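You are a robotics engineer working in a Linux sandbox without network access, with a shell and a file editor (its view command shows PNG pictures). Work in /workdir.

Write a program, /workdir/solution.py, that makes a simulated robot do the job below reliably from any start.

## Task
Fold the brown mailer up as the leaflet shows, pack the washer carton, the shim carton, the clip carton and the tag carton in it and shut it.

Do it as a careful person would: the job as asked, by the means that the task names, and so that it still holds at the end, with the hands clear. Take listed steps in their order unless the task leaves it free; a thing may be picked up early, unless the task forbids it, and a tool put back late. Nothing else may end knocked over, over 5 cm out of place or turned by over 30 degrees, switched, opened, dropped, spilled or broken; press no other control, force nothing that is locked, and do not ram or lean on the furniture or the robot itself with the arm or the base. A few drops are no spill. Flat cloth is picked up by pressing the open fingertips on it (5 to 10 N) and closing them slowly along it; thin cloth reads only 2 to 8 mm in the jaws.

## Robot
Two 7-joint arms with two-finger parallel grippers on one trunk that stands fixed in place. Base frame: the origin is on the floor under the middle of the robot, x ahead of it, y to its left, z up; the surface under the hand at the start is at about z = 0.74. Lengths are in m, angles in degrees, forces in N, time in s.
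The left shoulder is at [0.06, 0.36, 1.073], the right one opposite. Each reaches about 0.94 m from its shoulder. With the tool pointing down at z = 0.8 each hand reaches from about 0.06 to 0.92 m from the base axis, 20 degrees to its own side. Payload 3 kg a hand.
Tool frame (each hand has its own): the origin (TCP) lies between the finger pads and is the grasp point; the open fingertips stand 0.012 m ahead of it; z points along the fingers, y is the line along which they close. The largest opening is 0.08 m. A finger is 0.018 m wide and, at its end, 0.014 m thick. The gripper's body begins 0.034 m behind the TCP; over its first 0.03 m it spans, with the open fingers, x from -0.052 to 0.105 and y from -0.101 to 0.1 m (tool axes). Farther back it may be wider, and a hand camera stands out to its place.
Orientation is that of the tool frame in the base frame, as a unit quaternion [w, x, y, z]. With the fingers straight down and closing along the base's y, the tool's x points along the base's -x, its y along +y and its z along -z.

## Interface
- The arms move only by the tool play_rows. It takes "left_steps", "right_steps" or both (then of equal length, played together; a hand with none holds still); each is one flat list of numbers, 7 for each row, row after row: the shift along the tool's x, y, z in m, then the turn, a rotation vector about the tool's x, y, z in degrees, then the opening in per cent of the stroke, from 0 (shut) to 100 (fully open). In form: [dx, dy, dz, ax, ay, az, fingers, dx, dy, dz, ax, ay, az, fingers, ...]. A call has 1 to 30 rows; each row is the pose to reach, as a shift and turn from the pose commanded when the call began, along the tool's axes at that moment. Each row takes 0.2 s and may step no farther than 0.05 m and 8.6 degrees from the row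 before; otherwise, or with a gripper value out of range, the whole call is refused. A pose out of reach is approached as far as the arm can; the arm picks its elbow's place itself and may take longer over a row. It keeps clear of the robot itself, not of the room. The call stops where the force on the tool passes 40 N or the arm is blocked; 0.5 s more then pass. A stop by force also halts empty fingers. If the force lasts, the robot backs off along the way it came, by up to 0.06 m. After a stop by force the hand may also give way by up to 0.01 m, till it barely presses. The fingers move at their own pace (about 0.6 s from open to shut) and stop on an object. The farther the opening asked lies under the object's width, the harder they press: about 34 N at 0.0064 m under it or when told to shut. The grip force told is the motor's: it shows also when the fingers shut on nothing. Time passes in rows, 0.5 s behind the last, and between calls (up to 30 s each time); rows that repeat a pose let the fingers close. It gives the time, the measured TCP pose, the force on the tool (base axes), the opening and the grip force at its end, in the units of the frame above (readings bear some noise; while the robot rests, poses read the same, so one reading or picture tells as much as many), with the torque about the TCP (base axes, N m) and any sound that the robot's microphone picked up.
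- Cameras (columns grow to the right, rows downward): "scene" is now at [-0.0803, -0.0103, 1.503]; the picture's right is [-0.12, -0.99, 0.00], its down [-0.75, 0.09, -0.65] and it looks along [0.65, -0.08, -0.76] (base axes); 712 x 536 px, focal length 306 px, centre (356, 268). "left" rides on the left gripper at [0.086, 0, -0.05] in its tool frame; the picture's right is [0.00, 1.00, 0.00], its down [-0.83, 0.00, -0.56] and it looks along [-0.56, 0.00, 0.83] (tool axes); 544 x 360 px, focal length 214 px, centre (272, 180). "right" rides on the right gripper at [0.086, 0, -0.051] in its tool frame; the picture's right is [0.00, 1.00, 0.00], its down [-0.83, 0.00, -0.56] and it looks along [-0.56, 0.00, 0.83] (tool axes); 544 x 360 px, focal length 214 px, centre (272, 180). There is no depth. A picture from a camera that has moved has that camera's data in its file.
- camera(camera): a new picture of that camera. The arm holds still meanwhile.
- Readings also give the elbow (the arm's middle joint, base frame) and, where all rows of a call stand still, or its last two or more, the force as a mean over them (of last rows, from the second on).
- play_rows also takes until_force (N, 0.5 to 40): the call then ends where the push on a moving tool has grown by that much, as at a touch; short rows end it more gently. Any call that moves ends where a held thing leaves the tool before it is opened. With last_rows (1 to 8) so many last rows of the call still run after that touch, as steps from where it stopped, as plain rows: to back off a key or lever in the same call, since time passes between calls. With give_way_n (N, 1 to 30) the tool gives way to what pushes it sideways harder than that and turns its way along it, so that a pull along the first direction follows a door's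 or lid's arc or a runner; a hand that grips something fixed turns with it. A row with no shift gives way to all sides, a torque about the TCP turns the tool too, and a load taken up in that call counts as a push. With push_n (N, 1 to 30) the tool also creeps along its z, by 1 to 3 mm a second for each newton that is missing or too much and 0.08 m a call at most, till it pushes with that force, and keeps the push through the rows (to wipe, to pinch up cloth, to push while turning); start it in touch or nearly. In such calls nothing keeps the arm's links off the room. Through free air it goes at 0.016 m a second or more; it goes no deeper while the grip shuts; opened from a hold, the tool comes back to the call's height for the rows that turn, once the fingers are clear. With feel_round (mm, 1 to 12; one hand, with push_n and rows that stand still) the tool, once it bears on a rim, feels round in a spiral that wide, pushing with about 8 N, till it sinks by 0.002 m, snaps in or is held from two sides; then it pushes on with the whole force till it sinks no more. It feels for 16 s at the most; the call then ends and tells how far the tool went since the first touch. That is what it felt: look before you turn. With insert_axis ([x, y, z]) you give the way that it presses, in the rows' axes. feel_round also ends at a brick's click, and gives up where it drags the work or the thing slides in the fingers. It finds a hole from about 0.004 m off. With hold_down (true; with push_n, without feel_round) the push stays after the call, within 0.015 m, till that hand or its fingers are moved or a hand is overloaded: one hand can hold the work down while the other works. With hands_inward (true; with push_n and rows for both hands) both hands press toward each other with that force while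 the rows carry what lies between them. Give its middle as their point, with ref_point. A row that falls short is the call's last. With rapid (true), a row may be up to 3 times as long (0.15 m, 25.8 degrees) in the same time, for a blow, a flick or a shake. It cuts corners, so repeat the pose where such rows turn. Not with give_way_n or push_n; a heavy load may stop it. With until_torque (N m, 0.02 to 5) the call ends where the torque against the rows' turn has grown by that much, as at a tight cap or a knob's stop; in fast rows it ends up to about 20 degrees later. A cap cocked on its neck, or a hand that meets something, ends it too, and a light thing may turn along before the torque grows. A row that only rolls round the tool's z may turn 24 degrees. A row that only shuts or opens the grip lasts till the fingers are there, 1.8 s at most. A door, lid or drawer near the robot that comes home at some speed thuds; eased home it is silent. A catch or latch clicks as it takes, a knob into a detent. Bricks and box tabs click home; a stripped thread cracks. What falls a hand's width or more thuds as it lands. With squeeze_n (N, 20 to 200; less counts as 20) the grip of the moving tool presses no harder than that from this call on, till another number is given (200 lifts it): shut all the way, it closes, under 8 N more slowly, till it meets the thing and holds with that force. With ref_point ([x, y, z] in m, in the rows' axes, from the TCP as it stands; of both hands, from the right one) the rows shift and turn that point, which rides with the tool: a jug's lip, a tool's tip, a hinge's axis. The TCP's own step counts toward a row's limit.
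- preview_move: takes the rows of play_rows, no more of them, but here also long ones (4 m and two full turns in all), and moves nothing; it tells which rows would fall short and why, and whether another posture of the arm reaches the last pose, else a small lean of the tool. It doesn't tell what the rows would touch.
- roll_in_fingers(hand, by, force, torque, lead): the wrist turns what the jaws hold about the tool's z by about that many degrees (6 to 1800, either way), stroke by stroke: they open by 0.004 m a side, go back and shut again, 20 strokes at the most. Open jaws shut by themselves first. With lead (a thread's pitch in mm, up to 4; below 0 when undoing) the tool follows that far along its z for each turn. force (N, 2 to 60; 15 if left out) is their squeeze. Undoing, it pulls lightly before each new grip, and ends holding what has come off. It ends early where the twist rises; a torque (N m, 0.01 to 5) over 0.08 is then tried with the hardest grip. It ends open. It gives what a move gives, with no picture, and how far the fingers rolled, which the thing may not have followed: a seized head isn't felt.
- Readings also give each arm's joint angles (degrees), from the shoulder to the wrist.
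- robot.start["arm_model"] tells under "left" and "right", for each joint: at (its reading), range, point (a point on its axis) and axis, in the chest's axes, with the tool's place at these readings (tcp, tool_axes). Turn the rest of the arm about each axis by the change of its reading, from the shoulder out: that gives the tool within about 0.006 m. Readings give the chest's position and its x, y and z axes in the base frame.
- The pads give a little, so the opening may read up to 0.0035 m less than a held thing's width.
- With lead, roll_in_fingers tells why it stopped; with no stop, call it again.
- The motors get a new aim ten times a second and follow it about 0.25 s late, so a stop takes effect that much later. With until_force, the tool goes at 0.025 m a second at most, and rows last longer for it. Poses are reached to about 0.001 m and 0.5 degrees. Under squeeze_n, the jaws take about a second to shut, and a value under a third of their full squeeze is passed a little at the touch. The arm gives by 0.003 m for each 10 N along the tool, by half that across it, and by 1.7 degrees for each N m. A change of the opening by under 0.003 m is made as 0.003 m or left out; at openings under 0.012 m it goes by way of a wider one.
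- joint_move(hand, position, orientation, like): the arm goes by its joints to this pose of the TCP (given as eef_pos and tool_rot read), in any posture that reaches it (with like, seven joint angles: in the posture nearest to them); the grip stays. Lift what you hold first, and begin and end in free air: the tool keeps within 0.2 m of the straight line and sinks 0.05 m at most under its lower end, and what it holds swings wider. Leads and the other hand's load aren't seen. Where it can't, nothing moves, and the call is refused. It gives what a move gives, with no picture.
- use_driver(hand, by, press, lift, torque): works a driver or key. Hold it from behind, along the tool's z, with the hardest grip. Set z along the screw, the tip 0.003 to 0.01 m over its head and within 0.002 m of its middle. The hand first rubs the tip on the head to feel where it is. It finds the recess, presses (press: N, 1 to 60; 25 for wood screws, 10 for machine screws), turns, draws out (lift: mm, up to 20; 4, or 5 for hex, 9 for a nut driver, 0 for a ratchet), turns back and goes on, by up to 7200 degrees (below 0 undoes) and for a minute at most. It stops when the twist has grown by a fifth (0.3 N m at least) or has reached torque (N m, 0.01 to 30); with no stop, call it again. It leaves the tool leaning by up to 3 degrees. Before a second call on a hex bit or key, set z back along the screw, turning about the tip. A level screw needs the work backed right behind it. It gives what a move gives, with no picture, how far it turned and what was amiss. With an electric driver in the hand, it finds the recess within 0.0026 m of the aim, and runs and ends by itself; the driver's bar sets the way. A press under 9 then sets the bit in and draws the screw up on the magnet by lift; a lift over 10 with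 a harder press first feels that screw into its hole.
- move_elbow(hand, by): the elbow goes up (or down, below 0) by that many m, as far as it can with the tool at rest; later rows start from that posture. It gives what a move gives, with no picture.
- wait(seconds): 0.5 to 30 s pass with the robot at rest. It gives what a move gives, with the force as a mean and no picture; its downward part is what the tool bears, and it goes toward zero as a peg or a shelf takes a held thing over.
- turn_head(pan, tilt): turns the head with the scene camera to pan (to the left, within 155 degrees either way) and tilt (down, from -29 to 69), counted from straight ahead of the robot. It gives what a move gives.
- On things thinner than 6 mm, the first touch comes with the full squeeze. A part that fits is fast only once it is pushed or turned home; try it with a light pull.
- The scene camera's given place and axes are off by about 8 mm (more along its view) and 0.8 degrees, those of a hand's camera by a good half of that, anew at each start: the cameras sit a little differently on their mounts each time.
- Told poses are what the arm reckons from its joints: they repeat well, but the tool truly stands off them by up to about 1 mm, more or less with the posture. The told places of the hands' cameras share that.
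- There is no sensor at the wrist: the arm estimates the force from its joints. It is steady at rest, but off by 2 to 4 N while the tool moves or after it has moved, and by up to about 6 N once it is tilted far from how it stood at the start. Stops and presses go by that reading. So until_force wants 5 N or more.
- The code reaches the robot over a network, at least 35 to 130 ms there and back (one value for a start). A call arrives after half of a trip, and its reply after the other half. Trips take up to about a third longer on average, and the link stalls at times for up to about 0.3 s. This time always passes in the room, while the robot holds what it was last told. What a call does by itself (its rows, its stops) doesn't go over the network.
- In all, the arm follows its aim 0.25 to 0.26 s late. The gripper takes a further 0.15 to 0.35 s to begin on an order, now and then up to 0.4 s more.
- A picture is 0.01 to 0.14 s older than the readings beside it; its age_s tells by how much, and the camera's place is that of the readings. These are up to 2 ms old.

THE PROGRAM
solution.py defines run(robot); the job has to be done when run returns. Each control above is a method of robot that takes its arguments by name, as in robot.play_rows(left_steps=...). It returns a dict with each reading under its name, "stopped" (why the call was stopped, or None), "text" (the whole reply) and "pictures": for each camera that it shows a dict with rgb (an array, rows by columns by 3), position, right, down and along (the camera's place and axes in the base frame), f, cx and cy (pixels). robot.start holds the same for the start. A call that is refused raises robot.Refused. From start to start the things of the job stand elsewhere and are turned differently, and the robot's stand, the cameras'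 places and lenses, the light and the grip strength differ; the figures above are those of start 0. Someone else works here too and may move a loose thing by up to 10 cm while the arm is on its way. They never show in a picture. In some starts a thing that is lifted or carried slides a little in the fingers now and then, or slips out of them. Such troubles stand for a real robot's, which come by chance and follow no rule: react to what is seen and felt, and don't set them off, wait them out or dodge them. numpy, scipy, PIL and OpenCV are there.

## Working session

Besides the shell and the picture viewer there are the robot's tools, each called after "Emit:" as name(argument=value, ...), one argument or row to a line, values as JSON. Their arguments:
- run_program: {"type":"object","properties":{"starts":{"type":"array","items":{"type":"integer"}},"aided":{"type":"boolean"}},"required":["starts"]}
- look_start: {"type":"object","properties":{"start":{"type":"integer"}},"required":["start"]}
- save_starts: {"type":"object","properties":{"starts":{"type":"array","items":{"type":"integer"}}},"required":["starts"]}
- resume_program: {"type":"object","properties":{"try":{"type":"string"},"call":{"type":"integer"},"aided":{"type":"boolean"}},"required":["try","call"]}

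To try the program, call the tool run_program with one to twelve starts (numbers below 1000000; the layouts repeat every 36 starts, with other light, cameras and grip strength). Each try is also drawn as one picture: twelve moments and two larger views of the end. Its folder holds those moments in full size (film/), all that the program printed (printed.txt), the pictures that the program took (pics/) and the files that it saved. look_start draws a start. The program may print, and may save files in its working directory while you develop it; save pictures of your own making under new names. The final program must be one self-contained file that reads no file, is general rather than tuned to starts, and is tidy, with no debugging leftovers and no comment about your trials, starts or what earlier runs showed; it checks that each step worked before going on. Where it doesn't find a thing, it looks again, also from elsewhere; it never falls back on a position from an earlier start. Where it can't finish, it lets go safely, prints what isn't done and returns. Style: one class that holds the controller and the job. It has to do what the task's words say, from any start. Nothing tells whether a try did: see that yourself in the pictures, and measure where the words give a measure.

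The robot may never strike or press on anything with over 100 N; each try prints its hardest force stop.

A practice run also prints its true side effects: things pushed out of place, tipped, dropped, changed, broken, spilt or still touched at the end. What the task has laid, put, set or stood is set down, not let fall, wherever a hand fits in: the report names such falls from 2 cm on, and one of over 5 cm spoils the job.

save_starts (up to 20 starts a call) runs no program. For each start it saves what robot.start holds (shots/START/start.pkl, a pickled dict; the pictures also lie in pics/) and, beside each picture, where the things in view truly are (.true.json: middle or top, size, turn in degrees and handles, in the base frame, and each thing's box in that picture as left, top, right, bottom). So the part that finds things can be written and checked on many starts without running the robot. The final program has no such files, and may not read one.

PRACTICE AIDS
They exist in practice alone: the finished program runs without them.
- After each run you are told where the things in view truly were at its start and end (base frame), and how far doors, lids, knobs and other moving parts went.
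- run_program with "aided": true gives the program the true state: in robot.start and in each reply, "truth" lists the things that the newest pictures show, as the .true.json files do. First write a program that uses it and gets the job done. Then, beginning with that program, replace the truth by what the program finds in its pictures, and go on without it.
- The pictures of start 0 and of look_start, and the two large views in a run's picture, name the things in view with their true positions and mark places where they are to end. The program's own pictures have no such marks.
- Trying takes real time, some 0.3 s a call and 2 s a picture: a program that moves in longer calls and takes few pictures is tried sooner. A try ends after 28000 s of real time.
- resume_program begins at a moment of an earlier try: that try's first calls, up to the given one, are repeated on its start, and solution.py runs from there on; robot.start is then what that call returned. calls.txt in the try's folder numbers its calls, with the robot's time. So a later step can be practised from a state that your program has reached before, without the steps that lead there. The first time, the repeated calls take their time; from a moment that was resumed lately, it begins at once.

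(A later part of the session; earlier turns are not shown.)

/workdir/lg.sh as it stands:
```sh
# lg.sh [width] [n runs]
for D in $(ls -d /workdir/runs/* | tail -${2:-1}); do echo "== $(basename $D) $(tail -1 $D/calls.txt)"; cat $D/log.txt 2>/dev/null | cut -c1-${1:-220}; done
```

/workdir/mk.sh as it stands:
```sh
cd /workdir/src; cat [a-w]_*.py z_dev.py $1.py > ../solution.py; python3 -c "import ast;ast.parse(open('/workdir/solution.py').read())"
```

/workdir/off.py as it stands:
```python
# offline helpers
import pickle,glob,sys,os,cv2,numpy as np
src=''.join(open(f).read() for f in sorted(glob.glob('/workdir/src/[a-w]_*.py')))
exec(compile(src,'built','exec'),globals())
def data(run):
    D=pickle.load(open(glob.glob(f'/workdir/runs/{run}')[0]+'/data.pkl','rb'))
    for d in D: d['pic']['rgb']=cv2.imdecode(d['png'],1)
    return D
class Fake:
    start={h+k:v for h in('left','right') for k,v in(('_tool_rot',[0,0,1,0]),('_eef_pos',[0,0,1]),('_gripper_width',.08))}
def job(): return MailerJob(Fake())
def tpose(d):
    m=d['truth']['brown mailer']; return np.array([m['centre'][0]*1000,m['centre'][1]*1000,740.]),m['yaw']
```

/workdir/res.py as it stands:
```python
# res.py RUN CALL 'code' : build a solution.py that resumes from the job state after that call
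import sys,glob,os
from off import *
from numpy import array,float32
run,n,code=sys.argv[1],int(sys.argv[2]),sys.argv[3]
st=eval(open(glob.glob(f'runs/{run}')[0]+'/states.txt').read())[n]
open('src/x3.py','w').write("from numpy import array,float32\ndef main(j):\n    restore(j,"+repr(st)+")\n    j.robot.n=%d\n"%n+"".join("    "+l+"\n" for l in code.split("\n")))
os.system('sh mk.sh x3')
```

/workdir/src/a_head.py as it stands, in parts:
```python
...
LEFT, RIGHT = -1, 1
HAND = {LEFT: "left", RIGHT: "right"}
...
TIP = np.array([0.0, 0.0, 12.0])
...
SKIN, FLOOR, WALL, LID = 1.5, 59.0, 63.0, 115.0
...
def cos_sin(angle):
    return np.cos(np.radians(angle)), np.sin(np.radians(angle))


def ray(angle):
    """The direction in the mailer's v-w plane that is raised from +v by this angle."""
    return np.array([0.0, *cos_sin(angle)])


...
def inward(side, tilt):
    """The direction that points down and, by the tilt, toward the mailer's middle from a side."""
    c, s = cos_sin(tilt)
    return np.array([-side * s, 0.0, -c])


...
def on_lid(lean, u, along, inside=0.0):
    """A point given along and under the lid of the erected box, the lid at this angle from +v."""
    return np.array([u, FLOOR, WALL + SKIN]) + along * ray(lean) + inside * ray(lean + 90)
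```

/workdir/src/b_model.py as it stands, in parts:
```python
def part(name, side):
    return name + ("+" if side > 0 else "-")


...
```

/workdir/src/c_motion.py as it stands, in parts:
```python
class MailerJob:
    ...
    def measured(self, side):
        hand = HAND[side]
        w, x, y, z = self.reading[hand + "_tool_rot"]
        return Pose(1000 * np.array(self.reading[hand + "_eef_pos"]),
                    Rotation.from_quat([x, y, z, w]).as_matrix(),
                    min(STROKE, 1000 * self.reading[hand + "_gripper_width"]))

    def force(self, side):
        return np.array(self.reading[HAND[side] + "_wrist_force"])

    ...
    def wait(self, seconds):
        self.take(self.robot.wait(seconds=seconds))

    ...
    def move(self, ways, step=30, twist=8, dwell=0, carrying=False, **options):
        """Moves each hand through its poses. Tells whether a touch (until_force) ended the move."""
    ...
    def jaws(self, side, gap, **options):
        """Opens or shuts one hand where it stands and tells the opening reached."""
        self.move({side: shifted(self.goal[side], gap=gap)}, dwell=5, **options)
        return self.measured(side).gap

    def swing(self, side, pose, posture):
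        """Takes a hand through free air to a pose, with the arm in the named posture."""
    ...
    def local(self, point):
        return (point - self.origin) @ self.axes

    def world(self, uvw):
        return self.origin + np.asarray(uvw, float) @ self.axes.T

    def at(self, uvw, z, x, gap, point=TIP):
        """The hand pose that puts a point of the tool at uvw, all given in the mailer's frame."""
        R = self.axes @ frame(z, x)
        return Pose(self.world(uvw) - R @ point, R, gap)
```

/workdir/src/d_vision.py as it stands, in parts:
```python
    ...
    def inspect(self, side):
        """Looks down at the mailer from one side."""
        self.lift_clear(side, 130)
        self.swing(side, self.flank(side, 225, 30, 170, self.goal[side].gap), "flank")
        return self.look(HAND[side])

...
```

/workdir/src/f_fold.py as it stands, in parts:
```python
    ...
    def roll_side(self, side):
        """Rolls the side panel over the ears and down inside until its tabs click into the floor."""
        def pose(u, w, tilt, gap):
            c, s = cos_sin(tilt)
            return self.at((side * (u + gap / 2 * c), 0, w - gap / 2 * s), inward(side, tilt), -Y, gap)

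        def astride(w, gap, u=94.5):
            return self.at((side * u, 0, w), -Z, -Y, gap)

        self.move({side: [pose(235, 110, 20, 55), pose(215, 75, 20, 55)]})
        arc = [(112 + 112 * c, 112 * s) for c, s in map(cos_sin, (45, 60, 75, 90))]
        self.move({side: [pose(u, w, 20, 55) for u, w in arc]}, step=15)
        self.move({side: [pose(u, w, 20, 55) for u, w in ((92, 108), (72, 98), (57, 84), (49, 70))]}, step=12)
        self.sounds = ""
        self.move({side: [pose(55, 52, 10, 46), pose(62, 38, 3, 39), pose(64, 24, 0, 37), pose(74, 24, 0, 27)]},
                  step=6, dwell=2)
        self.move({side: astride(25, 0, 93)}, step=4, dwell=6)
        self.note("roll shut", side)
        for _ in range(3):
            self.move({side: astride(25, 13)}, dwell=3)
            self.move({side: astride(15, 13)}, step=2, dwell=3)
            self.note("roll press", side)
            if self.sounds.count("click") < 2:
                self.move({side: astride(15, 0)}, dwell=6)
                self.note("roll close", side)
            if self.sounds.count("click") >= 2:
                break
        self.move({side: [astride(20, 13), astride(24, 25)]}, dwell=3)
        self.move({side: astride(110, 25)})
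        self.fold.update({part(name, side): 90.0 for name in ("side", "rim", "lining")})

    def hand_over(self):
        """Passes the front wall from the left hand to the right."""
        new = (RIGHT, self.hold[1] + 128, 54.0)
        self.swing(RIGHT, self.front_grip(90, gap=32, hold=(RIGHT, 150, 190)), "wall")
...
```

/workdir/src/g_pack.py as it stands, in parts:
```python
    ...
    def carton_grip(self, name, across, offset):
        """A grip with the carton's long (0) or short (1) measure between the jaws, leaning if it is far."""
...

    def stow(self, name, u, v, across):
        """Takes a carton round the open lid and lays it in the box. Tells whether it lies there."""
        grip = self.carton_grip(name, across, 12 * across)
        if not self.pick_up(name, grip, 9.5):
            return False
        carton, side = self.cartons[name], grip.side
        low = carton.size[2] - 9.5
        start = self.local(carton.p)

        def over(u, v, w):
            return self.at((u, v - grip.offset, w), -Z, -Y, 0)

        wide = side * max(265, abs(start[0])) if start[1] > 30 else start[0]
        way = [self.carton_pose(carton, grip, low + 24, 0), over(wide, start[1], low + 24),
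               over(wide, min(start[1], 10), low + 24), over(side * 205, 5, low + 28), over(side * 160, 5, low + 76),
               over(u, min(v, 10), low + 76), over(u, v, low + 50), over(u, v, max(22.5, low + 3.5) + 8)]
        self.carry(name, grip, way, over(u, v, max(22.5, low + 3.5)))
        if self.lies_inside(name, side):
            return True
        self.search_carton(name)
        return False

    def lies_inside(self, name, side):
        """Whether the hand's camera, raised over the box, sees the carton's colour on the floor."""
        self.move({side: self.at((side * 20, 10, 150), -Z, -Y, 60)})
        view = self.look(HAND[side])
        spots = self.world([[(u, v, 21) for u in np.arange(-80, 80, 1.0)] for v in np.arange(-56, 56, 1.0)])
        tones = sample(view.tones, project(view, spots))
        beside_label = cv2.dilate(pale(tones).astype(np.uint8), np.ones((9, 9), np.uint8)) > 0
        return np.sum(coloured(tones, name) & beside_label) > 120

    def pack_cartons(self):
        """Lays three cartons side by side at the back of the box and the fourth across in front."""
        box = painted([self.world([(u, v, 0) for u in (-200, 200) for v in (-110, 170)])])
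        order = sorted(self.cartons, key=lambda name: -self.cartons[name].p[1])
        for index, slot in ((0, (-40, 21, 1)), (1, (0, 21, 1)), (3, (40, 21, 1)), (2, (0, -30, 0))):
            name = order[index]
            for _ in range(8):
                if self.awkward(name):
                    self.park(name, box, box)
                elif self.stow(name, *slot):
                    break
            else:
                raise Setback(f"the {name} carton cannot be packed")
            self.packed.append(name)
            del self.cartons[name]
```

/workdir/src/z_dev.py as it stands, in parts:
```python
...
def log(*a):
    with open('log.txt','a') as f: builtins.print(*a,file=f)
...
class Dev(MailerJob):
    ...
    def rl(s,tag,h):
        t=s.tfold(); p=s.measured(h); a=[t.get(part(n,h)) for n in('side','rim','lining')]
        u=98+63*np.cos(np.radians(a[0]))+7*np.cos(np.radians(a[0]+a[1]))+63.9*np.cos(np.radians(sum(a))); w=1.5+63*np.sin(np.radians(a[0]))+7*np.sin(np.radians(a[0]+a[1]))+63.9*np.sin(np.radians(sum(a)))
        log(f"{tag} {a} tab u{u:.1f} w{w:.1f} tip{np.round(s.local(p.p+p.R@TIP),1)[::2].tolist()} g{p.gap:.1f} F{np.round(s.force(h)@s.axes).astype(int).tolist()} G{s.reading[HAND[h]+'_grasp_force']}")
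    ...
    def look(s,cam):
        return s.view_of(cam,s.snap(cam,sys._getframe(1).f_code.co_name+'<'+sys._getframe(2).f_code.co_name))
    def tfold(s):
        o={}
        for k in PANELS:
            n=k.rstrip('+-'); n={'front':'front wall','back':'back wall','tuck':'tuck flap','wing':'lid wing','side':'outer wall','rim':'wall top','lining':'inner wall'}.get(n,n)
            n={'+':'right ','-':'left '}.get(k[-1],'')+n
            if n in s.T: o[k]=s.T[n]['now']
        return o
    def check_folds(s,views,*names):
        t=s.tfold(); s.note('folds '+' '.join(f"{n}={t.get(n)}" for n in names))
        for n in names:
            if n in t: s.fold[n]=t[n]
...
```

Emit:
resume_program(
  try="054_start12",
  call=137,
  aided=true,
)

```text
start 12: the program ran to its end; ended at 286 s after 11 calls; force stops 0; side effects: mailer front is still touched; picture: runs/055_start12/film.png
truly, at the start (base frame, m): brown mailer middle [0.6, 0.134, 0.741], turned -138.0 degrees; washer carton middle [0.493, 0.353, 0.749], turned -142.0 degrees; brown mailer inside top [0.603, 0.131, 0.743], turned -138.0 degrees; shim carton middle [0.636, 0.397, 0.749], turned -179.0 degrees; clip carton middle [0.782, -0.192, 0.749], turned -172.0 degrees; tag carton middle [0.65, -0.228, 0.749], turned 39.0 degrees; brown mailer left front ear middle [0.63, 0.281, 0.741], turned to -0.0 degrees (shut 90.0, open 0.0); brown mailer right back ear middle [0.57, -0.014, 0.741], turned to 0.0 degrees (shut 90.0, open 0.0); brown mailer right lid wing middle [0.639, -0.074, 0.741], turned to 0.0 degrees (shut 90.0, open 0.0); brown mailer right inner wall middle [0.452, 0.0, 0.741], turned to 0.0 degrees (shut 90.0, open 0.0); brown mailer front wall middle [0.54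, 0.201, 0.741], turned to 0.0 degrees (shut 90.0, open 0.0); brown mailer right wall top middle [0.478, 0.023, 0.741], turned to 0.0 degrees (shut 90.0, open 0.0); brown mailer right outer wall middle [0.504, 0.046, 0.741], turned to -0.0 degrees (shut 90.0, open 0.0); brown mailer left outer wall middle [0.697, 0.221, 0.741], turned to -0.0 degrees (shut 90.0, open 0.0); brown mailer left wall top middle [0.723, 0.244, 0.741], turned to 0.0 degrees (shut 90.0, open 0.0); knurled nut middle [0.538, -0.315, 0.749], turned -90.0 degrees
truly, at the end (base frame, m): brown mailer middle [0.492, 0.099, 0.742], turned -90.0 degrees; washer carton middle [0.802, 0.369, 0.749], turned -178.0 degrees; brown mailer inside top [0.496, 0.099, 0.744], turned -90.0 degrees; shim carton middle [0.713, 0.3, 0.749], turned -179.0 degrees; tag carton middle [0.711, -0.121, 0.749], turned 2.0 degrees; brown mailer right inner wall middle [0.492, 0.008, 0.776], turned to 109.0 degrees (shut 90.0, open 0.0); brown mailer right outer wall middle [0.492, 0.0, 0.774], turned to 89.9 degrees (shut 90.0, open 0.0); brown mailer right wall top middle [0.492, 0.004, 0.806], turned to 69.4 degrees (shut 90.0, open 0.0); brown mailer right front ear middle [0.459, 0.004, 0.773], turned to 89.6 degrees (shut 90.0, open 0.0); brown mailer right back ear middle [0.526, 0.004, 0.773], turned to 89.6 degrees (shut 90.0, open 0.0); brown mailer front wall middle [0.432, 0.099, 0.774], turned to 89.3 degrees (shut 90.0, open 0.0); brown mailer left front ear middle [0.433, 0.22, 0.773], turned to 0.3 degrees (shut 90.0, open 0.0); brown mailer left outer wall middle [0.492, 0.229, 0.742], turned to 0.5 degrees (shut 90.0, open 0.0); brown mailer back wall middle [0.553, 0.099, 0.773], turned to 86.6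 degrees (shut 90.0, open 0.0); brown mailer right lid wing middle [0.578, -0.012, 0.858], turned to 0.5 degrees (shut 90.0, open 0.0); brown mailer left wall top middle [0.492, 0.264, 0.743], turned to 0.1 degrees (shut 90.0, open 0.0)
truly, parts that move: brown mailer left front ear turns from 90 (shut) to 0 (open) degrees: -0 at the start, -0 to 0.4 on the way, 0.3 at the end; brown mailer right back ear turns from 90 (shut) to 0 (open) degrees: 0 at the start, -67.5 to 156.1 on the way, 89.6 at the end; brown mailer right lid wing turns from 90 (shut) to 0 (open) degrees: 0 at the start, -0.6 to 0.5 on the way, 0.5 at the end; brown mailer right inner wall turns from 90 (shut) to 0 (open) degrees: 0 at the start, 0 to 110.2 on the way, 109 at the end; brown mailer front wall turns from 90 (shut) to 0 (open) degrees: 0 at the start, 0 to 125 on the way, 89.3 at the end; brown mailer right wall top turns from 90 (shut) to 0 (open) degrees: 0 at the start, 0 to 98.8 on the way, 69.4 at the end; brown mailer right outer wall turns from 90 (shut) to 0 (open) degrees: -0 at the start, -1.2 to 90.4 on the way, 89.9 at the end; brown mailer left outer wall turns from 90 (shut) to 0 (open) degrees: -0 at the start, -0.1 to 0.7 on the way, 0.5 at the end
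```

```bash
cd /workdir; sh lg.sh
```

```text
== 055_start12 148 285.6 s play_rows
over [90.4, 75.6, 11.7] tab u26.9 w68.8 tip[74.9, 60.3] g55.2 F[1, 0, 2] G0.0
down [90.3, 98.8, 57.7] tab u65.6 w4.7 tip[87.2, 23.1] g27.4 F[-1, 0, 0] G1.4
shut [90.3, 70.0, 110.1] tab u91.5 w3.0 tip[94.3, 25.6] g9.2 F[3, -1, 5] G27.7
out [90.0, 70.3, 109.8] tab u91.5 w3.0 tip[97.7, 25.6] g9.2 F[-4, -1, 4] G27.8
in [90.3, 70.0, 110.0] tab u91.4 w3.0 tip[94.7, 25.3] g9.2 F[4, 0, 5] G28.6
g10 [90.1, 69.9, 110.2] tab u91.5 w3.0 tip[95.3, 23.9] g9.2 F[2, 0, 2] G10.6
press [89.9, 69.6, 109.1] tab u90.0 w3.1 tip[94.3, 21.7] g12.0 F[5, -4, 17] G4.8
press [89.9, 69.8, 108.9] tab u90.0 w3.0 tip[93.9, 21.7] g12.3 F[6, -6, 26] G5.1
free [89.9, 69.4, 109.0] tab u89.7 w3.1 tip[94.6, 29.4] g13.7 F[0, -1, 1] G0.0
```

```bash
cd /workdir && cat > ex.txt <<'E'
s=j; side=1
def pose(u, w, tilt, gap):
    c, n = cos_sin(tilt)
    return s.at((side * (u + gap / 2 * c), 0, w - gap / 2 * n), inward(side, tilt), -Y, gap)
def astride(w, gap, tilt=0, up=0, u=94.5): return s.at((side * u, 0, w+up), inward(side,tilt), -Y, gap, TIP-up*Z)
s.move({side: [pose(235, 110, 20, 55), pose(215, 75, 20, 55)]})
s.move({side: [pose(112+112*c, 112*n, 20, 55) for c,n in map(cos_sin,(45,60,75,90))]}, step=15)
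s.move({side: [pose(u, w, 20, 55) for u, w in ((92, 108), (72, 98), (57, 84), (49, 70))]}, step=12)
s.move({side: [pose(55, 52, 10, 46), pose(62, 38, 3, 39), pose(64, 24, 0, 37), pose(74, 24, 0, 27)]}, step=6, dwell=2); s.rl('down',1)
s.move({side: astride(25, 0, u=93)}, step=4, dwell=6); s.rl('shut',1)
for i in range(4):
    if s.measured(side).gap<11: break
    s.move({side: astride(25, 0, 5, u=93)}, twist=2, dwell=1); s.rl('rock5',1)
    s.move({side: astride(25, 0, 10, u=93)}, twist=2, dwell=2); s.rl('rock10',1)
    s.move({side: astride(25, 0, 0, u=93)}, twist=3, dwell=1); s.rl('back',1)
s.move({side: astride(25, 13)}, dwell=3); s.rl('g13',1)
s.move({side: astride(15, 13)}, step=2, dwell=3); s.rl('press',1)
for t in (-2,-4,-6,-8):
    s.move({side: astride(15, 13, t, 46)}, twist=1, dwell=1); s.rl(f'sweep{t}',1)
    if 'click' in s.sounds: break
s.move({side: astride(11, 13)}, step=2, twist=2, dwell=3); s.rl('press',1)
s.move({side: astride(30, 13)}, step=2, dwell=3); s.rl('free',1)
E
python3 res.py 054_start12 137 "$(cat ex.txt)"
```

```text
(no output)
```

Emit:
resume_program(
  try="054_start12",
  call=137,
  aided=true,
)

```text
start 12: the program ran to its end; ended at 288 s after 13 calls; force stops 0; side effects: mailer front is still touched; picture: runs/056_start12/film.png
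truly, at the start (base frame, m): brown mailer middle [0.6, 0.134, 0.741], turned -138.0 degrees; washer carton middle [0.493, 0.353, 0.749], turned -142.0 degrees; brown mailer inside top [0.603, 0.131, 0.743], turned -138.0 degrees; shim carton middle [0.636, 0.397, 0.749], turned -179.0 degrees; clip carton middle [0.782, -0.192, 0.749], turned -172.0 degrees; tag carton middle [0.65, -0.228, 0.749], turned 39.0 degrees; brown mailer left front ear middle [0.63, 0.281, 0.741], turned to -0.0 degrees (shut 90.0, open 0.0); brown mailer right back ear middle [0.57, -0.014, 0.741], turned to 0.0 degrees (shut 90.0, open 0.0); brown mailer right lid wing middle [0.639, -0.074, 0.741], turned to 0.0 degrees (shut 90.0, open 0.0); brown mailer right inner wall middle [0.452, 0.0, 0.741], turned to 0.0 degrees (shut 90.0, open 0.0); brown mailer front wall middle [0.54, 0.201, 0.741], turned to 0.0 degrees (shut 90.0, open 0.0); brown mailer right wall top middle [0.478, 0.023, 0.741], turned to 0.0 degrees (shut 90.0, open 0.0); brown mailer right outer wall middle [0.504, 0.046, 0.741], turned to -0.0 degrees (shut 90.0, open 0.0); brown mailer left outer wall middle [0.697, 0.221, 0.741], turned to -0.0 degrees (shut 90.0, open 0.0); brown mailer left wall top middle [0.723, 0.244, 0.741], turned to 0.0 degrees (shut 90.0, open 0.0); knurled nut middle [0.538, -0.315, 0.749], turned -90.0 degrees
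truly, at the end (base frame, m): brown mailer middle [0.492, 0.099, 0.742], turned -90.0 degrees; washer carton middle [0.802, 0.369, 0.749], turned -178.0 degrees; brown mailer inside top [0.496, 0.099, 0.744], turned -90.0 degrees; tag carton middle [0.711, -0.121, 0.749], turned 2.0 degrees; brown mailer right inner wall middle [0.492, 0.008, 0.775], turned to 95.6 degrees (shut 90.0, open 0.0); brown mailer right outer wall middle [0.492, 0.0, 0.774], turned to 89.6 degrees (shut 90.0, open 0.0); brown mailer right wall top middle [0.492, 0.004, 0.805], turned to 83.7 degrees (shut 90.0, open 0.0); brown mailer right front ear middle [0.459, 0.004, 0.772], turned to 89.5 degrees (shut 90.0, open 0.0); brown mailer right back ear middle [0.526, 0.004, 0.773], turned to 89.5 degrees (shut 90.0, open 0.0); brown mailer front wall middle [0.433, 0.099, 0.774], turned to 89.6 degrees (shut 90.0, open 0.0); brown mailer left front ear middle [0.433, 0.22, 0.773], turned to 0.3 degrees (shut 90.0, open 0.0); brown mailer left outer wall middle [0.491, 0.229, 0.743], turned to 0.5 degrees (shut 90.0, open 0.0); brown mailer back wall middle [0.552, 0.099, 0.773], turned to 87.9 degrees (shut 90.0, open 0.0); brown mailer left back ear middle [0.566, 0.216, 0.772], turned to -32.9 degrees (shut 90.0, open 0.0); brown mailer lid middle [0.575, 0.099, 0.858], turned to -19.5 degrees (shut 90.0, open 0.0); brown mailer left inner wall middle [0.491, 0.298, 0.743], turned to -0.0 degrees (shut 90.0, open 0.0)
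truly, parts that move: brown mailer left front ear turns from 90 (shut) to 0 (open) degrees: -0 at the start, -0 to 0.3 on the way, 0.3 at the end; brown mailer right back ear turns from 90 (shut) to 0 (open) degrees: 0 at the start, 0 to 91.6 on the way, 89.5 at the end; brown mailer right lid wing turns from 90 (shut) to 0 (open) degrees: 0 at the start, 0 to 0.5 on the way, 0.5 at the end; brown mailer right inner wall turns from 90 (shut) to 0 (open) degrees: 0 at the start, 0 to 109.9 on the way, 95.6 at the end; brown mailer front wall turns from 90 (shut) to 0 (open) degrees: 0 at the start, 0 to 89.8 on the way, 89.6 at the end; brown mailer right wall top turns from 90 (shut) to 0 (open) degrees: 0 at the start, 0 to 99 on the way, 83.7 at the end; brown mailer right outer wall turns from 90 (shut) to 0 (open) degrees: -0 at the start, -0 to 90.4 on the way, 89.6 at the end; brown mailer left outer wall turns from 90 (shut) to 0 (open) degrees: -0 at the start, -0 to 0.6 on the way, 0.5 at the end
```

```bash
cd /workdir; sh lg.sh; python3 res.py 054_start1 148 "$(cat ex.txt)"
```

```text
== 056_start12 150 287.5 s play_rows
down [90.4, 99.0, 57.0] tab u65.1 w4.8 tip[87.2, 23.5] g27.4 F[-1, 0, 1] G1.3
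shut [90.3, 70.1, 109.9] tab u91.4 w2.9 tip[94.5, 25.6] g9.2 F[2, 0, 5] G28.3
g13 [89.9, 69.4, 109.4] tab u90.1 w3.1 tip[94.5, 24.5] g13.2 F[-1, 0, 1] G0.0
press [90.1, 69.4, 109.3] tab u90.0 w3.1 tip[93.5, 21.5] g13.2 F[2, -6, 16] G0.1
sweep-2 [90.4, 69.1, 109.6] tab u90.0 w3.1 tip[94.7, 21.6] g13.2 F[3, -6, 18] G0.1
sweep-4 [90.4, 68.7, 109.9] tab u89.9 w3.1 tip[96.4, 21.8] g13.4 F[2, -4, 17] G0.6
sweep-6 [90.4, 68.7, 109.9] tab u89.9 w3.1 tip[97.0, 21.9] g14.3 F[-2, -3, 16] G3.0
   note 282: {'heard': 'click, click'}
sweep-8 [89.6, 83.3, 97.0] tab u91.4 w1.5 tip[97.9, 20.1] g13.4 F[-4, -2, 12] G0.1
press [89.6, 83.6, 95.7] tab u90.3 w1.4 tip[93.2, 20.0] g15.1 F[3, -4, 24] G5.8
free [89.6, 83.7, 95.6] tab u90.3 w1.4 tip[94.5, 28.7] g13.2 F[1, 0, 1] G0.1
```

Emit:
resume_program(
  try="054_start1",
  call=148,
  aided=true,
)

```text
start 1: the program ran to its end; ended at 293 s after 11 calls; force stops 0; side effects: mailer front is still touched; picture: runs/057_start1/film.png
truly, at the start (base frame, m): brown mailer middle [0.471, -0.068, 0.741], turned -81.0 degrees; washer carton middle [0.541, 0.259, 0.749], turned -9.0 degrees; brown mailer inside top [0.475, -0.067, 0.743], turned -81.0 degrees; shim carton middle [0.729, 0.132, 0.749], turned 34.0 degrees; clip carton middle [0.507, -0.363, 0.749], turned 49.0 degrees; tag carton middle [0.604, -0.283, 0.749], turned 141.0 degrees; brown mailer right inner wall middle [0.503, -0.264, 0.741], turned to 0.0 degrees (shut 90.0, open 0.0); brown mailer right wall top middle [0.497, -0.23, 0.741], turned to 0.0 degrees (shut 90.0, open 0.0); brown mailer right outer wall middle [0.492, -0.196, 0.741], turned to -0.0 degrees (shut 90.0, open 0.0); knurled nut middle [0.488, -0.465, 0.749], turned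 -90.0 degrees; brown mailer right back ear middle [0.579, -0.173, 0.741], turned to 0.0 degrees (shut 90.0, open 0.0); brown mailer right front ear middle [0.402, -0.201, 0.741], turned to -0.0 degrees (shut 90.0, open 0.0); brown mailer left inner wall middle [0.44, 0.129, 0.741], turned to 0.0 degrees (shut 90.0, open 0.0); clamp strap middle [0.563, -0.5, 0.746], turned -90.0 degrees; heel block middle [0.648, -0.47, 0.75], turned -90.0 degrees; brown mailer left wall top middle [0.446, 0.095, 0.741], turned to 0.0 degrees (shut 90.0, open 0.0)
truly, at the end (base frame, m): brown mailer middle [0.445, 0.0, 0.743], turned -90.0 degrees; washer carton middle [0.664, 0.255, 0.749], turned 0.0 degrees; brown mailer inside top [0.449, 0.0, 0.745], turned -90.0 degrees; shim carton middle [0.729, 0.132, 0.749], turned 34.0 degrees; clip carton middle [0.505, -0.367, 0.749], turned 0.0 degrees; tag carton middle [0.662, -0.284, 0.749], turned -180.0 degrees; brown mailer right inner wall middle [0.446, -0.092, 0.774], turned to 87.8 degrees (shut 90.0, open 0.0); brown mailer right outer wall middle [0.446, -0.099, 0.774], turned to 89.6 degrees (shut 90.0, open 0.0); brown mailer right wall top middle [0.447, -0.097, 0.805], turned to 91.5 degrees (shut 90.0, open 0.0); brown mailer right front ear middle [0.413, -0.096, 0.773], turned to 89.5 degrees (shut 90.0, open 0.0); brown mailer right back ear middle [0.48, -0.096, 0.773], turned to 89.5 degrees (shut 90.0, open 0.0); brown mailer front wall middle [0.386, -0.001, 0.775], turned to 89.1 degrees (shut 90.0, open 0.0); brown mailer left front ear middle [0.386, 0.12, 0.776], turned to 0.1 degrees (shut 90.0, open 0.0); brown mailer left outer wall middle [0.445, 0.13, 0.745], turned to 0.4 degrees (shut 90.0, open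 0.0); brown mailer back wall middle [0.506, -0.001, 0.774], turned to 88.0 degrees (shut 90.0, open 0.0); brown mailer right lid wing middle [0.53, -0.112, 0.858], turned to 0.7 degrees (shut 90.0, open 0.0)
truly, parts that move: brown mailer right inner wall turns from 90 (shut) to 0 (open) degrees: 0 at the start, 0 to 107 on the way, 87.8 at the end; brown mailer right wall top turns from 90 (shut) to 0 (open) degrees: 0 at the start, 0 to 99 on the way, 91.5 at the end; brown mailer right outer wall turns from 90 (shut) to 0 (open) degrees: -0 at the start, -0.4 to 90.4 on the way, 89.6 at the end; brown mailer right back ear turns from 90 (shut) to 0 (open) degrees: 0 at the start, -64 to 152.6 on the way, 89.5 at the end; brown mailer right front ear turns from 90 (shut) to 0 (open) degrees: -0 at the start, -0 to 153.2 on the way, 89.5 at the end; brown mailer left inner wall turns from 90 (shut) to 0 (open) degrees: 0 at the start, 0 to 0 on the way, 0 at the end; brown mailer left wall top turns from 90 (shut) to 0 (open) degrees: 0 at the start, 0 to 0.1 on the way, 0.1 at the end; brown mailer right lid wing turns from 90 (shut) to 0 (open) degrees: 0 at the start, 0 to 1.3 on the way, 0.7 at the end
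```

```bash
cd /workdir; sh lg.sh
```

```text
== 057_start1 159 292.9 s play_rows
   note 280: {'stopped in row 11 (right hand)': 'the held thing left the tool; the commanded pose is now the measured one'}
down [90.3, 99.0, 58.3] tab u66.4 w4.3 tip[87.2, 24.9] g26.9 F[-1, 1, 3] G0.4
shut [90.3, 73.1, 107.0] tab u91.4 w2.6 tip[94.7, 26.2] g9.3 F[4, 0, 2] G32.5
g13 [89.7, 77.7, 101.5] tab u90.3 w2.1 tip[94.5, 25.3] g13.3 F[1, 1, 0] G0.0
   note 287: {'heard': 'click, click'}
press [90.0, 86.7, 92.6] tab u90.2 w1.0 tip[93.5, 20.1] g13.3 F[2, -3, 11] G0.0
sweep-2 [90.1, 87.7, 91.6] tab u90.2 w0.9 tip[95.0, 20.2] g13.3 F[2, -6, 11] G0.1
press [90.2, 91.6, 88.8] tab u91.5 w0.4 tip[93.2, 19.8] g13.5 F[2, -4, 22] G0.8
free [89.6, 91.5, 87.8] tab u90.2 w0.5 tip[94.9, 29.7] g13.3 F[1, 1, -3] G0.0
```

```bash
cd /workdir && python3 - <<'E'
s=open('src/f_fold.py').read()
a=s.index('        def astride(w, gap, u=94.5):'); b=s.index('        self.move({side: [pose(235, 110, 20, 55)')
s=s[:a]+'''        def astride(w, gap, tilt=0.0, pivot=46.0):
            return self.at((side * 94.5, 0, w + pivot), inward(side, tilt), -Y, gap, TIP - pivot * Z)

'''+s[b:]
a=s.index('        self.sounds = ""\n        self.move({side: [pose(55, 52'); b=s.index('        self.move({side: astride(110, 25)})')
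s=s[:a]+'''        self.move({side: [pose(55, 52, 10, 46), pose(62, 38, 3, 39), pose(64, 24, 0, 37), pose(74, 24, 0, 27)]},
                  step=6, dwell=2)
        self.sounds = ""
        for _ in range(4):
            # Rocking the shut jaws frees tabs that wedge on the floor; the sweep leads them over their slots.
            self.move({side: astride(25, 0)}, step=4, dwell=6)
            self.rl("roll shut", side)
            for _ in range(3):
                if self.measured(side).gap > 11:
                    self.move({side: [astride(25, 0, 10, 0), astride(25, 0)]}, twist=2)
                    self.rl("roll rock", side)
            self.move({side: astride(25, 13)}, dwell=3)
            self.move({side: astride(15, 13)}, step=2, dwell=2)
            self.move({side: [astride(15, 13, -10), astride(11, 13, -5)]}, step=1.5, twist=1, dwell=3)
            self.rl("roll press", side)
            self.move({side: astride(25, 13)}, step=3, twist=2)
            if self.sounds.count("click") >= 2:
                break
        self.jaws(side, 25)
'''+s[b:]
open('src/f_fold.py','w').write(s)
s=open('src/z_dev.py').read()
s=s.replace("t=s.tfold(); p=s.measured(h); a=[t.get(part(n,h)) for","t=s.tfold(); p=s.measured(h); a=[t.get(part(n,h),0) for")
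open('src/z_dev.py','w').write(s)
E
for s in 5 12 16; do echo == $s; grep -E "stow|fold_tuck|folds lid|fold_wing|leant|clamp|stand|fork|press 1|shut_lid|spot|park" runs/054_start$s/log.txt | sed -E 's/ t[012] / /; s/[rl][bf]e=(89|90)//g; s/[rl](ow|iw|wt)=[0-9]+//g; s/[fb]w=(89|90|91)//g; s/ +/ /g' | cut -c1-150; done
```

```text
== 5
 spot tag 0.95 [-4.7 -8.3] 0
62 #41 park['tag']->None c[229, 192, 9] -61 | m[0, -2, 2] -0 t0 
 spot tag 0.96 [1.7 1.6] 0
66 #45 park['tag']->None c[227, 193, 9] -61 | m[0, -2, 2] -0 t0 
 spot tag 0.96 [1.9 1.7] 0
81 #56 park['tag']->None c[226, 219, 9] -89 | m[0, -2, 2] -0 t0 
 spot shim 0.98 [-0.2 -2.8] 0
101 #68 park['shim']->None c[-313, 217, 9] -89 | m[0, -2, 2] -0 t0 
 spot clip 0.97 [ 1.4 -0.1] 0
123 #80 park['clip']->None c[368, -25, 9] -89 | m[0, -2, 2] -0 t0 
 spot washer 0.90 [ 2. -3.4] 0
143 #92 park['washer']->None c[-247, 217, 9] -89 | m[0, -2, 2] -0 t0 
406 folds lid=-19.1 tuck=0.0 | m[1, -2, 1] 0 
 spot shim 0.94 [ 2.3 -1.4] 0
434 #231 stow['shim', -40, 21, 1]->True c[-39, 19, 12] -90 | m[1, -1, 1] 0 t0 l=-19 
 spot washer 0.93 [ 3.6 -2. ] 0
457 #245 stow['washer', 0, 21, 1]->True c[-2, 17, 12] -90 | m[1, -1, 1] 0 t0 l=-21 
 spot clip 0.97 [2. 1.3] 0
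479 #259 stow['clip', 40, 21, 1]->True c[40, 19, 12] -90 | m[1, -1, 1] 0 t0 l=-21 
 spot tag 0.97 [ 1. -0.1] 0
504 #273 stow['tag', 0, -30, 0]->True c[0, -33, 20] 0 t31 | m[1, -1, 1] 0 l=-25 
512 folds lid=-24.7 tuck=-0.7 | m[1, -2, 1] 0 
543 #293 fold_tuck[1]->None | m[-1, -1, 2] 0 l=-24 
545 folds lid=-24.5 tuck=64.8 | m[-1, -1, 2] 0 l=-24 
 note 554: {'the left wrist leant on something, up to 5 N': ''}
 note 556: {'the left wrist leant on something, up to 5 N': ''}
566 #302 fold_wing[1]->None | m[-1, -1, 2] 0 l=-22 rlw=64 
575 folds lid=-22.2 tuck=63.3 wing+=63.8 | m[1, -2, 1] -0 rlw=64 tf=63
605 #320 fold_wing[-1]->None | m[-1, -2, 2] -0 llw=98 l=-24 rlw=64 
614 folds lid=-23.5 tuck=63.2 wing+=63.7 wing-=98.3 | m[1, -2, 1] -0 llw=98 rlw=64 tf=63
628 #335 clamp[-1]->None | m[1, -2, 1] -0 llw=98 l=-24 rlw=64 tf=63
643 #341 stand_lid[1]->None | m[3, -5, 1] -2 llw=98 l=5 rlw=61 tf=63
646 folds lid=5.3 tuck=63.2 | m[3, -5, 1] -2 llw=98 l=5 rlw=61 tf=63
SETBACK stopped in row 3 (right hand): the force on the tool passed its limit at 46 N (the readings are from after the stop); the commanded pose is no
== 12
 spot washer 0.95 [0.3 0.3] 0
48 #31 park['washer']->None c[-252, -90, 9] -42 | m[-1, -1, 1] 0 t0 
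 spot tag 0.95 [0.4 0.9] -1
99 #61 park['tag']->None c[221, 221, 9] -88 | m[1, 1, 2] 0 t0 
 spot shim 0.94 [-1. -0.1] -1
120 #73 park['shim']->None c[-200, 223, 9] -89 | m[1, 1, 2] 0 t0 
394 folds lid=-19.6 tuck=0.0 | m[1, 0, 1] 0 
 spot washer 0.95 [-0.5 -0.6] -1
405 #206 stow['washer', -40, 21, 1]->False c[-272, 306, 9] -88 | m[1, 0, 1] 0 t0 l=-20
 spot washer 0.95 [ 0.3 -0.2] -1
427 #220 stow['washer', -40, 21, 1]->True c[-42, 20, 12] -90 | m[1, 1, 1] -1 t0 l=-20 
 spot shim 0.96 [ 0.2 -0.9] 0
452 #234 stow['shim', 0, 21, 1]->True c[-2, 21, 12] 89 | m[1, 1, 1] -1 t0 l=-20 
 spot clip 0.94 [0.6 2. ] 0
477 #249 stow['clip', 40, 21, 1]->True c[42, 19, 12] -90 | m[1, 1, 1] -1 t0 l=-20 
 spot tag 0.96 [-0.2 0.6] 0
501 #263 stow['tag', 0, -30, 0]->True c[2, -30, 12] 0 | m[1, 1, 1] -1 t0 l=-24 
511 folds lid=-24.5 tuck=-0.5 | m[1, 0, 1] -1 
542 #283 fold_tuck[1]->None | m[0, 1, 2] 0 l=-24 
544 folds lid=-23.6 tuck=64.5 | m[0, 1, 2] 0 l=-24 
565 #292 fold_wing[1]->None | m[0, 2, 2] 0 l=-22 rlw=100 
573 folds lid=-22.2 tuck=63.7 wing+=100.2 | m[1, 0, 1] -0 rlw=100 tf=64
604 #310 fold_wing[-1]->None | m[0, 1, 2] -0 llw=100 l=-23 rlw=100 
614 folds lid=-23.1 tuck=63.7 wing+=100.2 wing-=100.0 | m[1, 0, 1] -0 llw=100 rlw=100 tf=64
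629 #326 clamp[-1]->None | m[1, 0, 1] -0 llw=100 l=-23 rlw=100 tf=64
646 #332 stand_lid[1]->None | m[1, 0, 1] -0 llw=100 l=5 rlw=100 tf=64
648 folds lid=5.3 tuck=63.7 | m[1, 0, 1] -0 llw=100 l=5 rlw=100 tf=64
660 fork r:[-21.0, -33.1, 85.6] g41.4 F[-2, -1, 4] | m[1, 0, 1] -0 llw=100 l=69 rlw=100 tf=108
664 press 178 r:[-20.8, -33.0, 68.8] g40.3 F[0, -3, 3] | m[1, 2, 1] -0 llw=100 l=88 rlw=100 tf=91
665 press 180 r:[-20.8, -31.2, 66.2] g40.3 F[-1, -3, 3] | m[1, 4, 1] -0 llw=100 l=90 rlw=100 tf=89
666 press 182 r:[-21.0, -30.6, 64.5] g39.5 F[1, -4, 5] | m[1, 4, 1] -0 llw=100 l=92 rlw=100 tf=88
667 press 184 r:[-21.0, -30.6, 64.3] g39.2 F[2, -4, 8] | m[1, 4, 1] -0 llw=100 l=92 rlw=100 tf=88
676 #346 shut_lid[1]->None | m[1, 4, 1] -0 llw=100 l=92 rlw=100 tf=88
687 folds lid=91.5 | m[1, 0, 1] -0 llw=100 l=92 rlw=100 
== 16
 spot shim 0.97 [2.3 1.9] 0
50 #31 park['shim']->None c[-221, -188, 9] -29 | m[0, -2, 1] -0 t0 
 spot clip 0.97 [1.3 0.2] 0
102 #61 park['clip']->None c[366, -33, 9] 90 | m[-2, -2, 2] -0 t0 
366 folds lid=-15.4 tuck=-0.0 | m[0, -2, 1] -0 
 spot shim 0.95 [ 2.4 -0.1] 0
396 #204 stow['shim', -40, 21, 1]->True c[-42, 18, 12] 90 | m[0, -2, 1] -0 t0 l=-15 
 spot washer 0.97 [ 3.2 -1.1] 0
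412 #215 park['washer']->None c[-182, 250, 9] 90 | m[0, -2, 1] -0 t0 l=-19
 spot washer 0.95 [3. 0.2] 1
436 #229 stow['washer', 0, 21, 1]->True c[0, 18, 12] 90 | m[0, -2, 1] -0 t0 l=-19 
 spot tag 0.96 [ 1.8 -1.5] 0
462 #244 stow['tag', 40, 21, 1]->True c[40, 19, 12] 90 | m[0, -2, 1] -0 t0 l=-19 
 spot clip 0.97 [ 1.3 -1.4] 0
485 #258 stow['clip', 0, -30, 0]->True c[-2, -32, 12] 1 | m[0, -2, 1] -0 t0 l=-19 
494 folds lid=-19.1 tuck=-0.2 | m[0, -2, 1] -0 
525 #278 fold_tuck[1]->None | m[0, -1, 2] 1 l=-19 
527 folds lid=-19.2 tuck=64.9 | m[1, -1, 2] 1 l=-19 
548 #287 fold_wing[1]->None | m[0, 0, 1] 1 l=-20 rlw=99 
556 folds lid=-20.1 tuck=64.2 wing+=99.4 | m[0, -2, 1] 0 rlw=99 
587 #305 fold_wing[-1]->None | m[0, -2, 2] -1 llw=99 l=-20 rlw=99 
595 folds lid=-20.4 tuck=64.2 wing+=99.4 wing-=99.3 | m[0, -2, 1] -0 llw=99 rlw=99 
610 #320 clamp[-1]->None | m[0, -2, 1] -0 llw=99 l=-20 rlw=99 tf=64
625 #326 stand_lid[1]->None | m[0, -2, 1] -0 llw=99 l=5 rlw=99 tf=64
628 folds lid=5.3 tuck=64.2 | m[0, -2, 1] -0 llw=99 l=5 rlw=99 tf=64
639 fork r:[-20.4, -33.3, 86.5] g41.8 F[-1, -1, 4] | m[0, -2, 1] -0 llw=99 l=68 rlw=99 tf=108
643 press 178 r:[-20.2, -32.8, 68.5] g40.3 F[-1, -3, 2] | m[0, 2, 1] -0 llw=99 l=89 rlw=99 tf=91
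644 press 180 r:[-20.2, -30.8, 66.1] g40.0 F[-2, -3, 1] | m[0, 3, 1] -0 llw=99 l=91 rlw=99 tf=89
646 press 182 r:[-20.3, -30.8, 64.7] g39.6 F[-1, -4, 4] | m[0, 3, 1] -0 llw=99 l=92 rlw=99 tf=88
647 press 184 r:[-20.3, -30.8, 64.5] g39.6 F[1, -5, 9] | m[0, 3, 1] -0 llw=99 l=92 rlw=99 tf=88
656 #340 shut_lid[1]->None | m[0, 3, 1] -0 llw=99 l=92 rlw=99 tf=88
664 folds lid=91.5 | m[0, -1, 1] -0 llw=99 l=92 rlw=99 
```

```bash
cd /workdir && python3 - <<'E'
s=open('src/g_pack.py').read()
s=s.replace('''    def stow(self, name, u, v, across):''','''    def stow(self, name, u, v):''')
s=s.replace("grip = self.carton_grip(name, across, 12 * across)","grip = self.carton_grip(name, 0, 0)")
s=s.replace("return self.at((u, v - grip.offset, w), -Z, -Y, 0)","return self.at((u, v, w), -Z, -Y, 0)")
s=s.replace("over(u, min(v, 10), low + 76), over(u, v, low + 50), over(u, v, max(22.5, low + 3.5) + 8)]","over(u, v, low + 76), over(u, v, max(22.5, low + 3.5) + 8)]")
s=s.replace('''        view = self.look(HAND[side])
        spots = self.world([[(u, v, 21)''','''        view = self.look(HAND[side])
        self.move({side: self.at((side * 270, -10, 170), -Z, -Y, 60)}, step=45)
        spots = self.world([[(u, v, 21)''')
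s=s.replace('''"""Lays three cartons side by side at the back of the box and the fourth across in front."""''','''"""Lays the cartons in the box in two rows of two."""''')
s=s.replace("for index, slot in ((0, (-40, 21, 1)), (1, (0, 21, 1)), (3, (40, 21, 1)), (2, (0, -30, 0))):\n            name = order[index]\n","for name, slot in zip(order, ((-34.5, 12), (-34.5, -30), (34.5, 12), (34.5, -30))):\n")
open('src/g_pack.py','w').write(s)
E
cat > ex.txt <<'E'
s=j; side=1
s.check_folds([s.inspect(RIGHT)], "lid", "tuck")
c, n = cos_sin(10); along = ray(s.lean)
def pose(u, front, gap): return s.at(on_lid(s.lean, side * u, 62, front - gap / 2), -side * c * X - n * along, along, gap)
def wl(tag):
    t=s.tfold(); p=s.measured(side); q=s.local(p.p+p.R@TIP)-on_lid(s.lean,0,0)
    log(f"{tag} lid {t['lid']} wing {t['wing+']} tuck {t['tuck']} bw {t['back']} u{q[0]:.0f} front{q@ray(s.lean+90)+p.gap/2:.0f} g{p.gap:.1f} F{np.round(s.force(side)@s.axes).astype(int).tolist()}")
s.swing(side, pose(220, -30, 40), "flap")
s.move({side: [pose(170, -40, 40), pose(122, -40, 40)]}, step=20); wl('in')
for a in (0,25,45,60,75,90):
    cc,ss=cos_sin(a); s.move({side: pose(87 + 40 * cc + SKIN * ss + 2 * (ss > 0), 40 * ss + 6.5 * cc - 14, 40)}, step=8); wl(a)
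s.look('right')
s.move({side: pose(74, 25, 36)}, step=6); wl('74')
s.move({side: pose(58, 24, 32)}, step=6, dwell=1); wl('58'); s.look('right')
s.move({side: pose(58, 7.5, 9)}, step=3, dwell=3); wl('sq'); s.look('right'); s.look('scene')
E
python3 res.py 054_start5 293 "$(cat ex.txt)"
```

```text
(no output)
```

Emit:
resume_program(
  try="054_start5",
  call=293,
  aided=true,
)

```text
start 5: the program ran to its end; ended at 559 s after 17 calls; force stops 0; side effects: mailer right dust is still touched; mailer left side is still touched; mailer left inner is still touched; picture: runs/058_start5/film.png
truly, at the start (base frame, m): brown mailer middle [0.513, 0.038, 0.741], turned -110.0 degrees; washer carton middle [0.429, 0.309, 0.749], turned -153.0 degrees; brown mailer inside top [0.517, 0.037, 0.743], turned -110.0 degrees; shim carton middle [0.552, 0.308, 0.749], turned 14.0 degrees; clip carton middle [0.512, -0.276, 0.749], turned 121.0 degrees; tag carton middle [0.604, -0.276, 0.749], turned 23.0 degrees; brown mailer left inner wall middle [0.581, 0.225, 0.741], turned to 0.0 degrees (shut 90.0, open 0.0); brown mailer right back ear middle [0.555, -0.106, 0.741], turned to 0.0 degrees (shut 90.0, open 0.0); brown mailer right lid wing middle [0.644, -0.127, 0.741], turned to 0.0 degrees (shut 90.0, open 0.0); brown mailer left wall top middle [0.569, 0.193, 0.741], turned to 0.0 degrees (shut 90.0, open 0.0); brown mailer right inner wall middle [0.445, -0.149, 0.741], turned to 0.0 degrees (shut 90.0, open 0.0); knurled nut middle [0.488, -0.415, 0.749], turned -90.0 degrees; heel block middle [0.648, -0.42, 0.75], turned -90.0 degrees; brown mailer right wall top middle [0.456, -0.117, 0.741], turned to 0.0 degrees (shut 90.0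, open 0.0); brown mailer left outer wall middle [0.557, 0.16, 0.741], turned to -0.0 degrees (shut 90.0, open 0.0); clamp strap middle [0.563, -0.45, 0.746], turned -90.0 degrees
truly, at the end (base frame, m): brown mailer middle [0.463, 0.013, 0.741], turned -79.0 degrees; shim carton middle [0.475, 0.056, 0.752], turned 11.0 degrees; clip carton middle [0.49, -0.022, 0.752], turned -169.0 degrees; tag carton middle [0.431, 0.007, 0.76], turned 101.0 degrees; brown mailer right lid wing middle [0.515, -0.058, 0.864], turned to 106.6 degrees (shut 90.0, open 0.0); brown mailer left inner wall middle [0.445, 0.103, 0.774], turned to 92.6 degrees (shut 90.0, open 0.0); brown mailer left outer wall middle [0.444, 0.11, 0.773], turned to 90.4 degrees (shut 90.0, open 0.0); brown mailer left wall top middle [0.444, 0.106, 0.805], turned to 87.9 degrees (shut 90.0, open 0.0); brown mailer left back ear middle [0.476, 0.113, 0.771], turned to 90.0 degrees (shut 90.0, open 0.0); brown mailer right wall top middle [0.481, -0.08, 0.805], turned to 88.3 degrees (shut 90.0, open 0.0); brown mailer right back ear middle [0.512, -0.074, 0.771], turned to 89.5 degrees (shut 90.0, open 0.0); brown mailer front wall middle [0.405, 0.002, 0.773], turned to 89.9 degrees (shut 90.0, open 0.0); brown mailer lid middle [0.522, 0.025, 0.862], turned to -3.9 degrees (shut 90.0, open 0.0); brown mailer right inner wall middle [0.48, -0.076, 0.774], turned to 91.0 degrees (shut 90.0, open 0.0); brown mailer right outer wall middle [0.482, -0.083, 0.773], turned to 89.6 degrees (shut 90.0, open 0.0); brown mailer left lid wing middle [0.5, 0.133, 0.863], turned to 0.5 degrees (shut 90.0, open 0.0)
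truly, parts that move: brown mailer left inner wall turns from 90 (shut) to 0 (open) degrees: 0 at the start, 0 to 110.2 on the way, 92.6 at the end; brown mailer right back ear turns from 90 (shut) to 0 (open) degrees: 0 at the start, -65.6 to 153.6 on the way, 89.5 at the end; brown mailer right lid wing turns from 90 (shut) to 0 (open) degrees: 0 at the start, -10.8 to 106.6 on the way, 106.6 at the end; brown mailer left wall top turns from 90 (shut) to 0 (open) degrees: 0 at the start, 0 to 99.2 on the way, 87.9 at the end; brown mailer right inner wall turns from 90 (shut) to 0 (open) degrees: 0 at the start, 0 to 105.8 on the way, 91 at the end; brown mailer right wall top turns from 90 (shut) to 0 (open) degrees: 0 at the start, 0 to 99.1 on the way, 88.3 at the end; brown mailer left outer wall turns from 90 (shut) to 0 (open) degrees: -0 at the start, -0.1 to 90.4 on the way, 90.4 at the end; brown mailer right outer wall turns from 90 (shut) to 0 (open) degrees: -0 at the start, -0.9 to 90.4 on the way, 89.6 at the end
```

```bash
cd /workdir; sh lg.sh
```

```text
== 058_start5 310 559.4 s camera
545 folds lid=-24.5 tuck=64.8 | m[-1, -1, 1] 0 t0 bw=90 fw=90 lbe=90 lfe=90 liw=92 low=90 lwt=88 l=-24
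in lid -24.5 wing -1.0 tuck 64.8 bw 90.0 u122 front-40 g39.8 F[0, 0, -1]
0 lid -24.5 wing 1.5 tuck 64.8 bw 90.0 u127 front-9 g39.8 F[-1, 1, -2]
25 lid -24.5 wing 6.0 tuck 64.8 bw 90.0 u126 front8 g39.7 F[-1, 1, -1]
45 lid -24.5 wing 8.4 tuck 64.8 bw 90.0 u119 front18 g39.6 F[2, 2, -1]
60 lid -24.5 wing 16.4 tuck 64.8 bw 90.0 u112 front22 g39.5 F[4, 2, -2]
75 lid -24.5 wing 32.4 tuck 64.8 bw 90.0 u102 front25 g39.7 F[5, 1, -1]
90 lid -4.8 wing 60.1 tuck 64.8 bw 90.0 u93 front26 g39.8 F[4, -1, 0]
74 lid -4.3 wing 93.0 tuck 64.8 bw 90.0 u80 front23 g35.9 F[12, 2, 4]
   note 558: {'the left wrist leant on something, up to 5 N': ''}
58 lid -1.8 wing 101.6 tuck 64.8 bw 90.0 u71 front19 g31.4 F[24, 8, 8]
   note 559: {'the left wrist leant on something, up to 4 N': ''}
sq lid -3.9 wing 106.4 tuck 64.8 bw 90.0 u65 front4 g8.6 F[13, 3, 6]
```

```bash
cd /workdir && cat > ex.txt <<'E'
s=j; side=1
s.check_folds([s.inspect(RIGHT)], "lid", "tuck")
c, n = cos_sin(10); along = ray(s.lean)
def pose(u, front, gap): return s.at(on_lid(s.lean, side * u, 50, front - gap / 2), -side * c * X - n * along, along, gap)
def wl(tag):
    t=s.tfold(); p=s.measured(side); q=s.local(p.p+p.R@TIP)-on_lid(s.lean,0,0); m=s.T['brown mailer']
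    log(f"{tag} lid {t['lid']}{'' if 'lid' in s.fresh else '?'} wing {t['wing+']} yaw {m['yaw']} u{q[0]:.0f} front{q@ray(s.lean+90)+p.gap/2:.0f} g{p.gap:.1f} F{np.round(s.force(side)@s.axes).astype(int).tolist()}")
s.swing(side, pose(220, -20, 40), "flap")
s.move({side: [pose(170, -28, 40), pose(125, -28, 40)]}, step=20); wl('in')
for a in ((125,-7,40),(125,15,40),(121,28,44),(111,37,52),(99,42,56),(87,43,56),(72,38,50),(58,28,38)):
    s.move({side: pose(*a)}, step=8); wl(a)
s.move({side: pose(58, 7.5, 9)}, step=3, dwell=3); wl('sq'); s.look('right'); s.look('scene')
s.wait(6)
s.move({side: [pose(58, 24, 30), pose(125, 24, 30), pose(215, 24, 30)]}, step=12); wl('end')
E
python3 res.py 054_start5 293 "$(cat ex.txt)"
```

```text
(no output)
```

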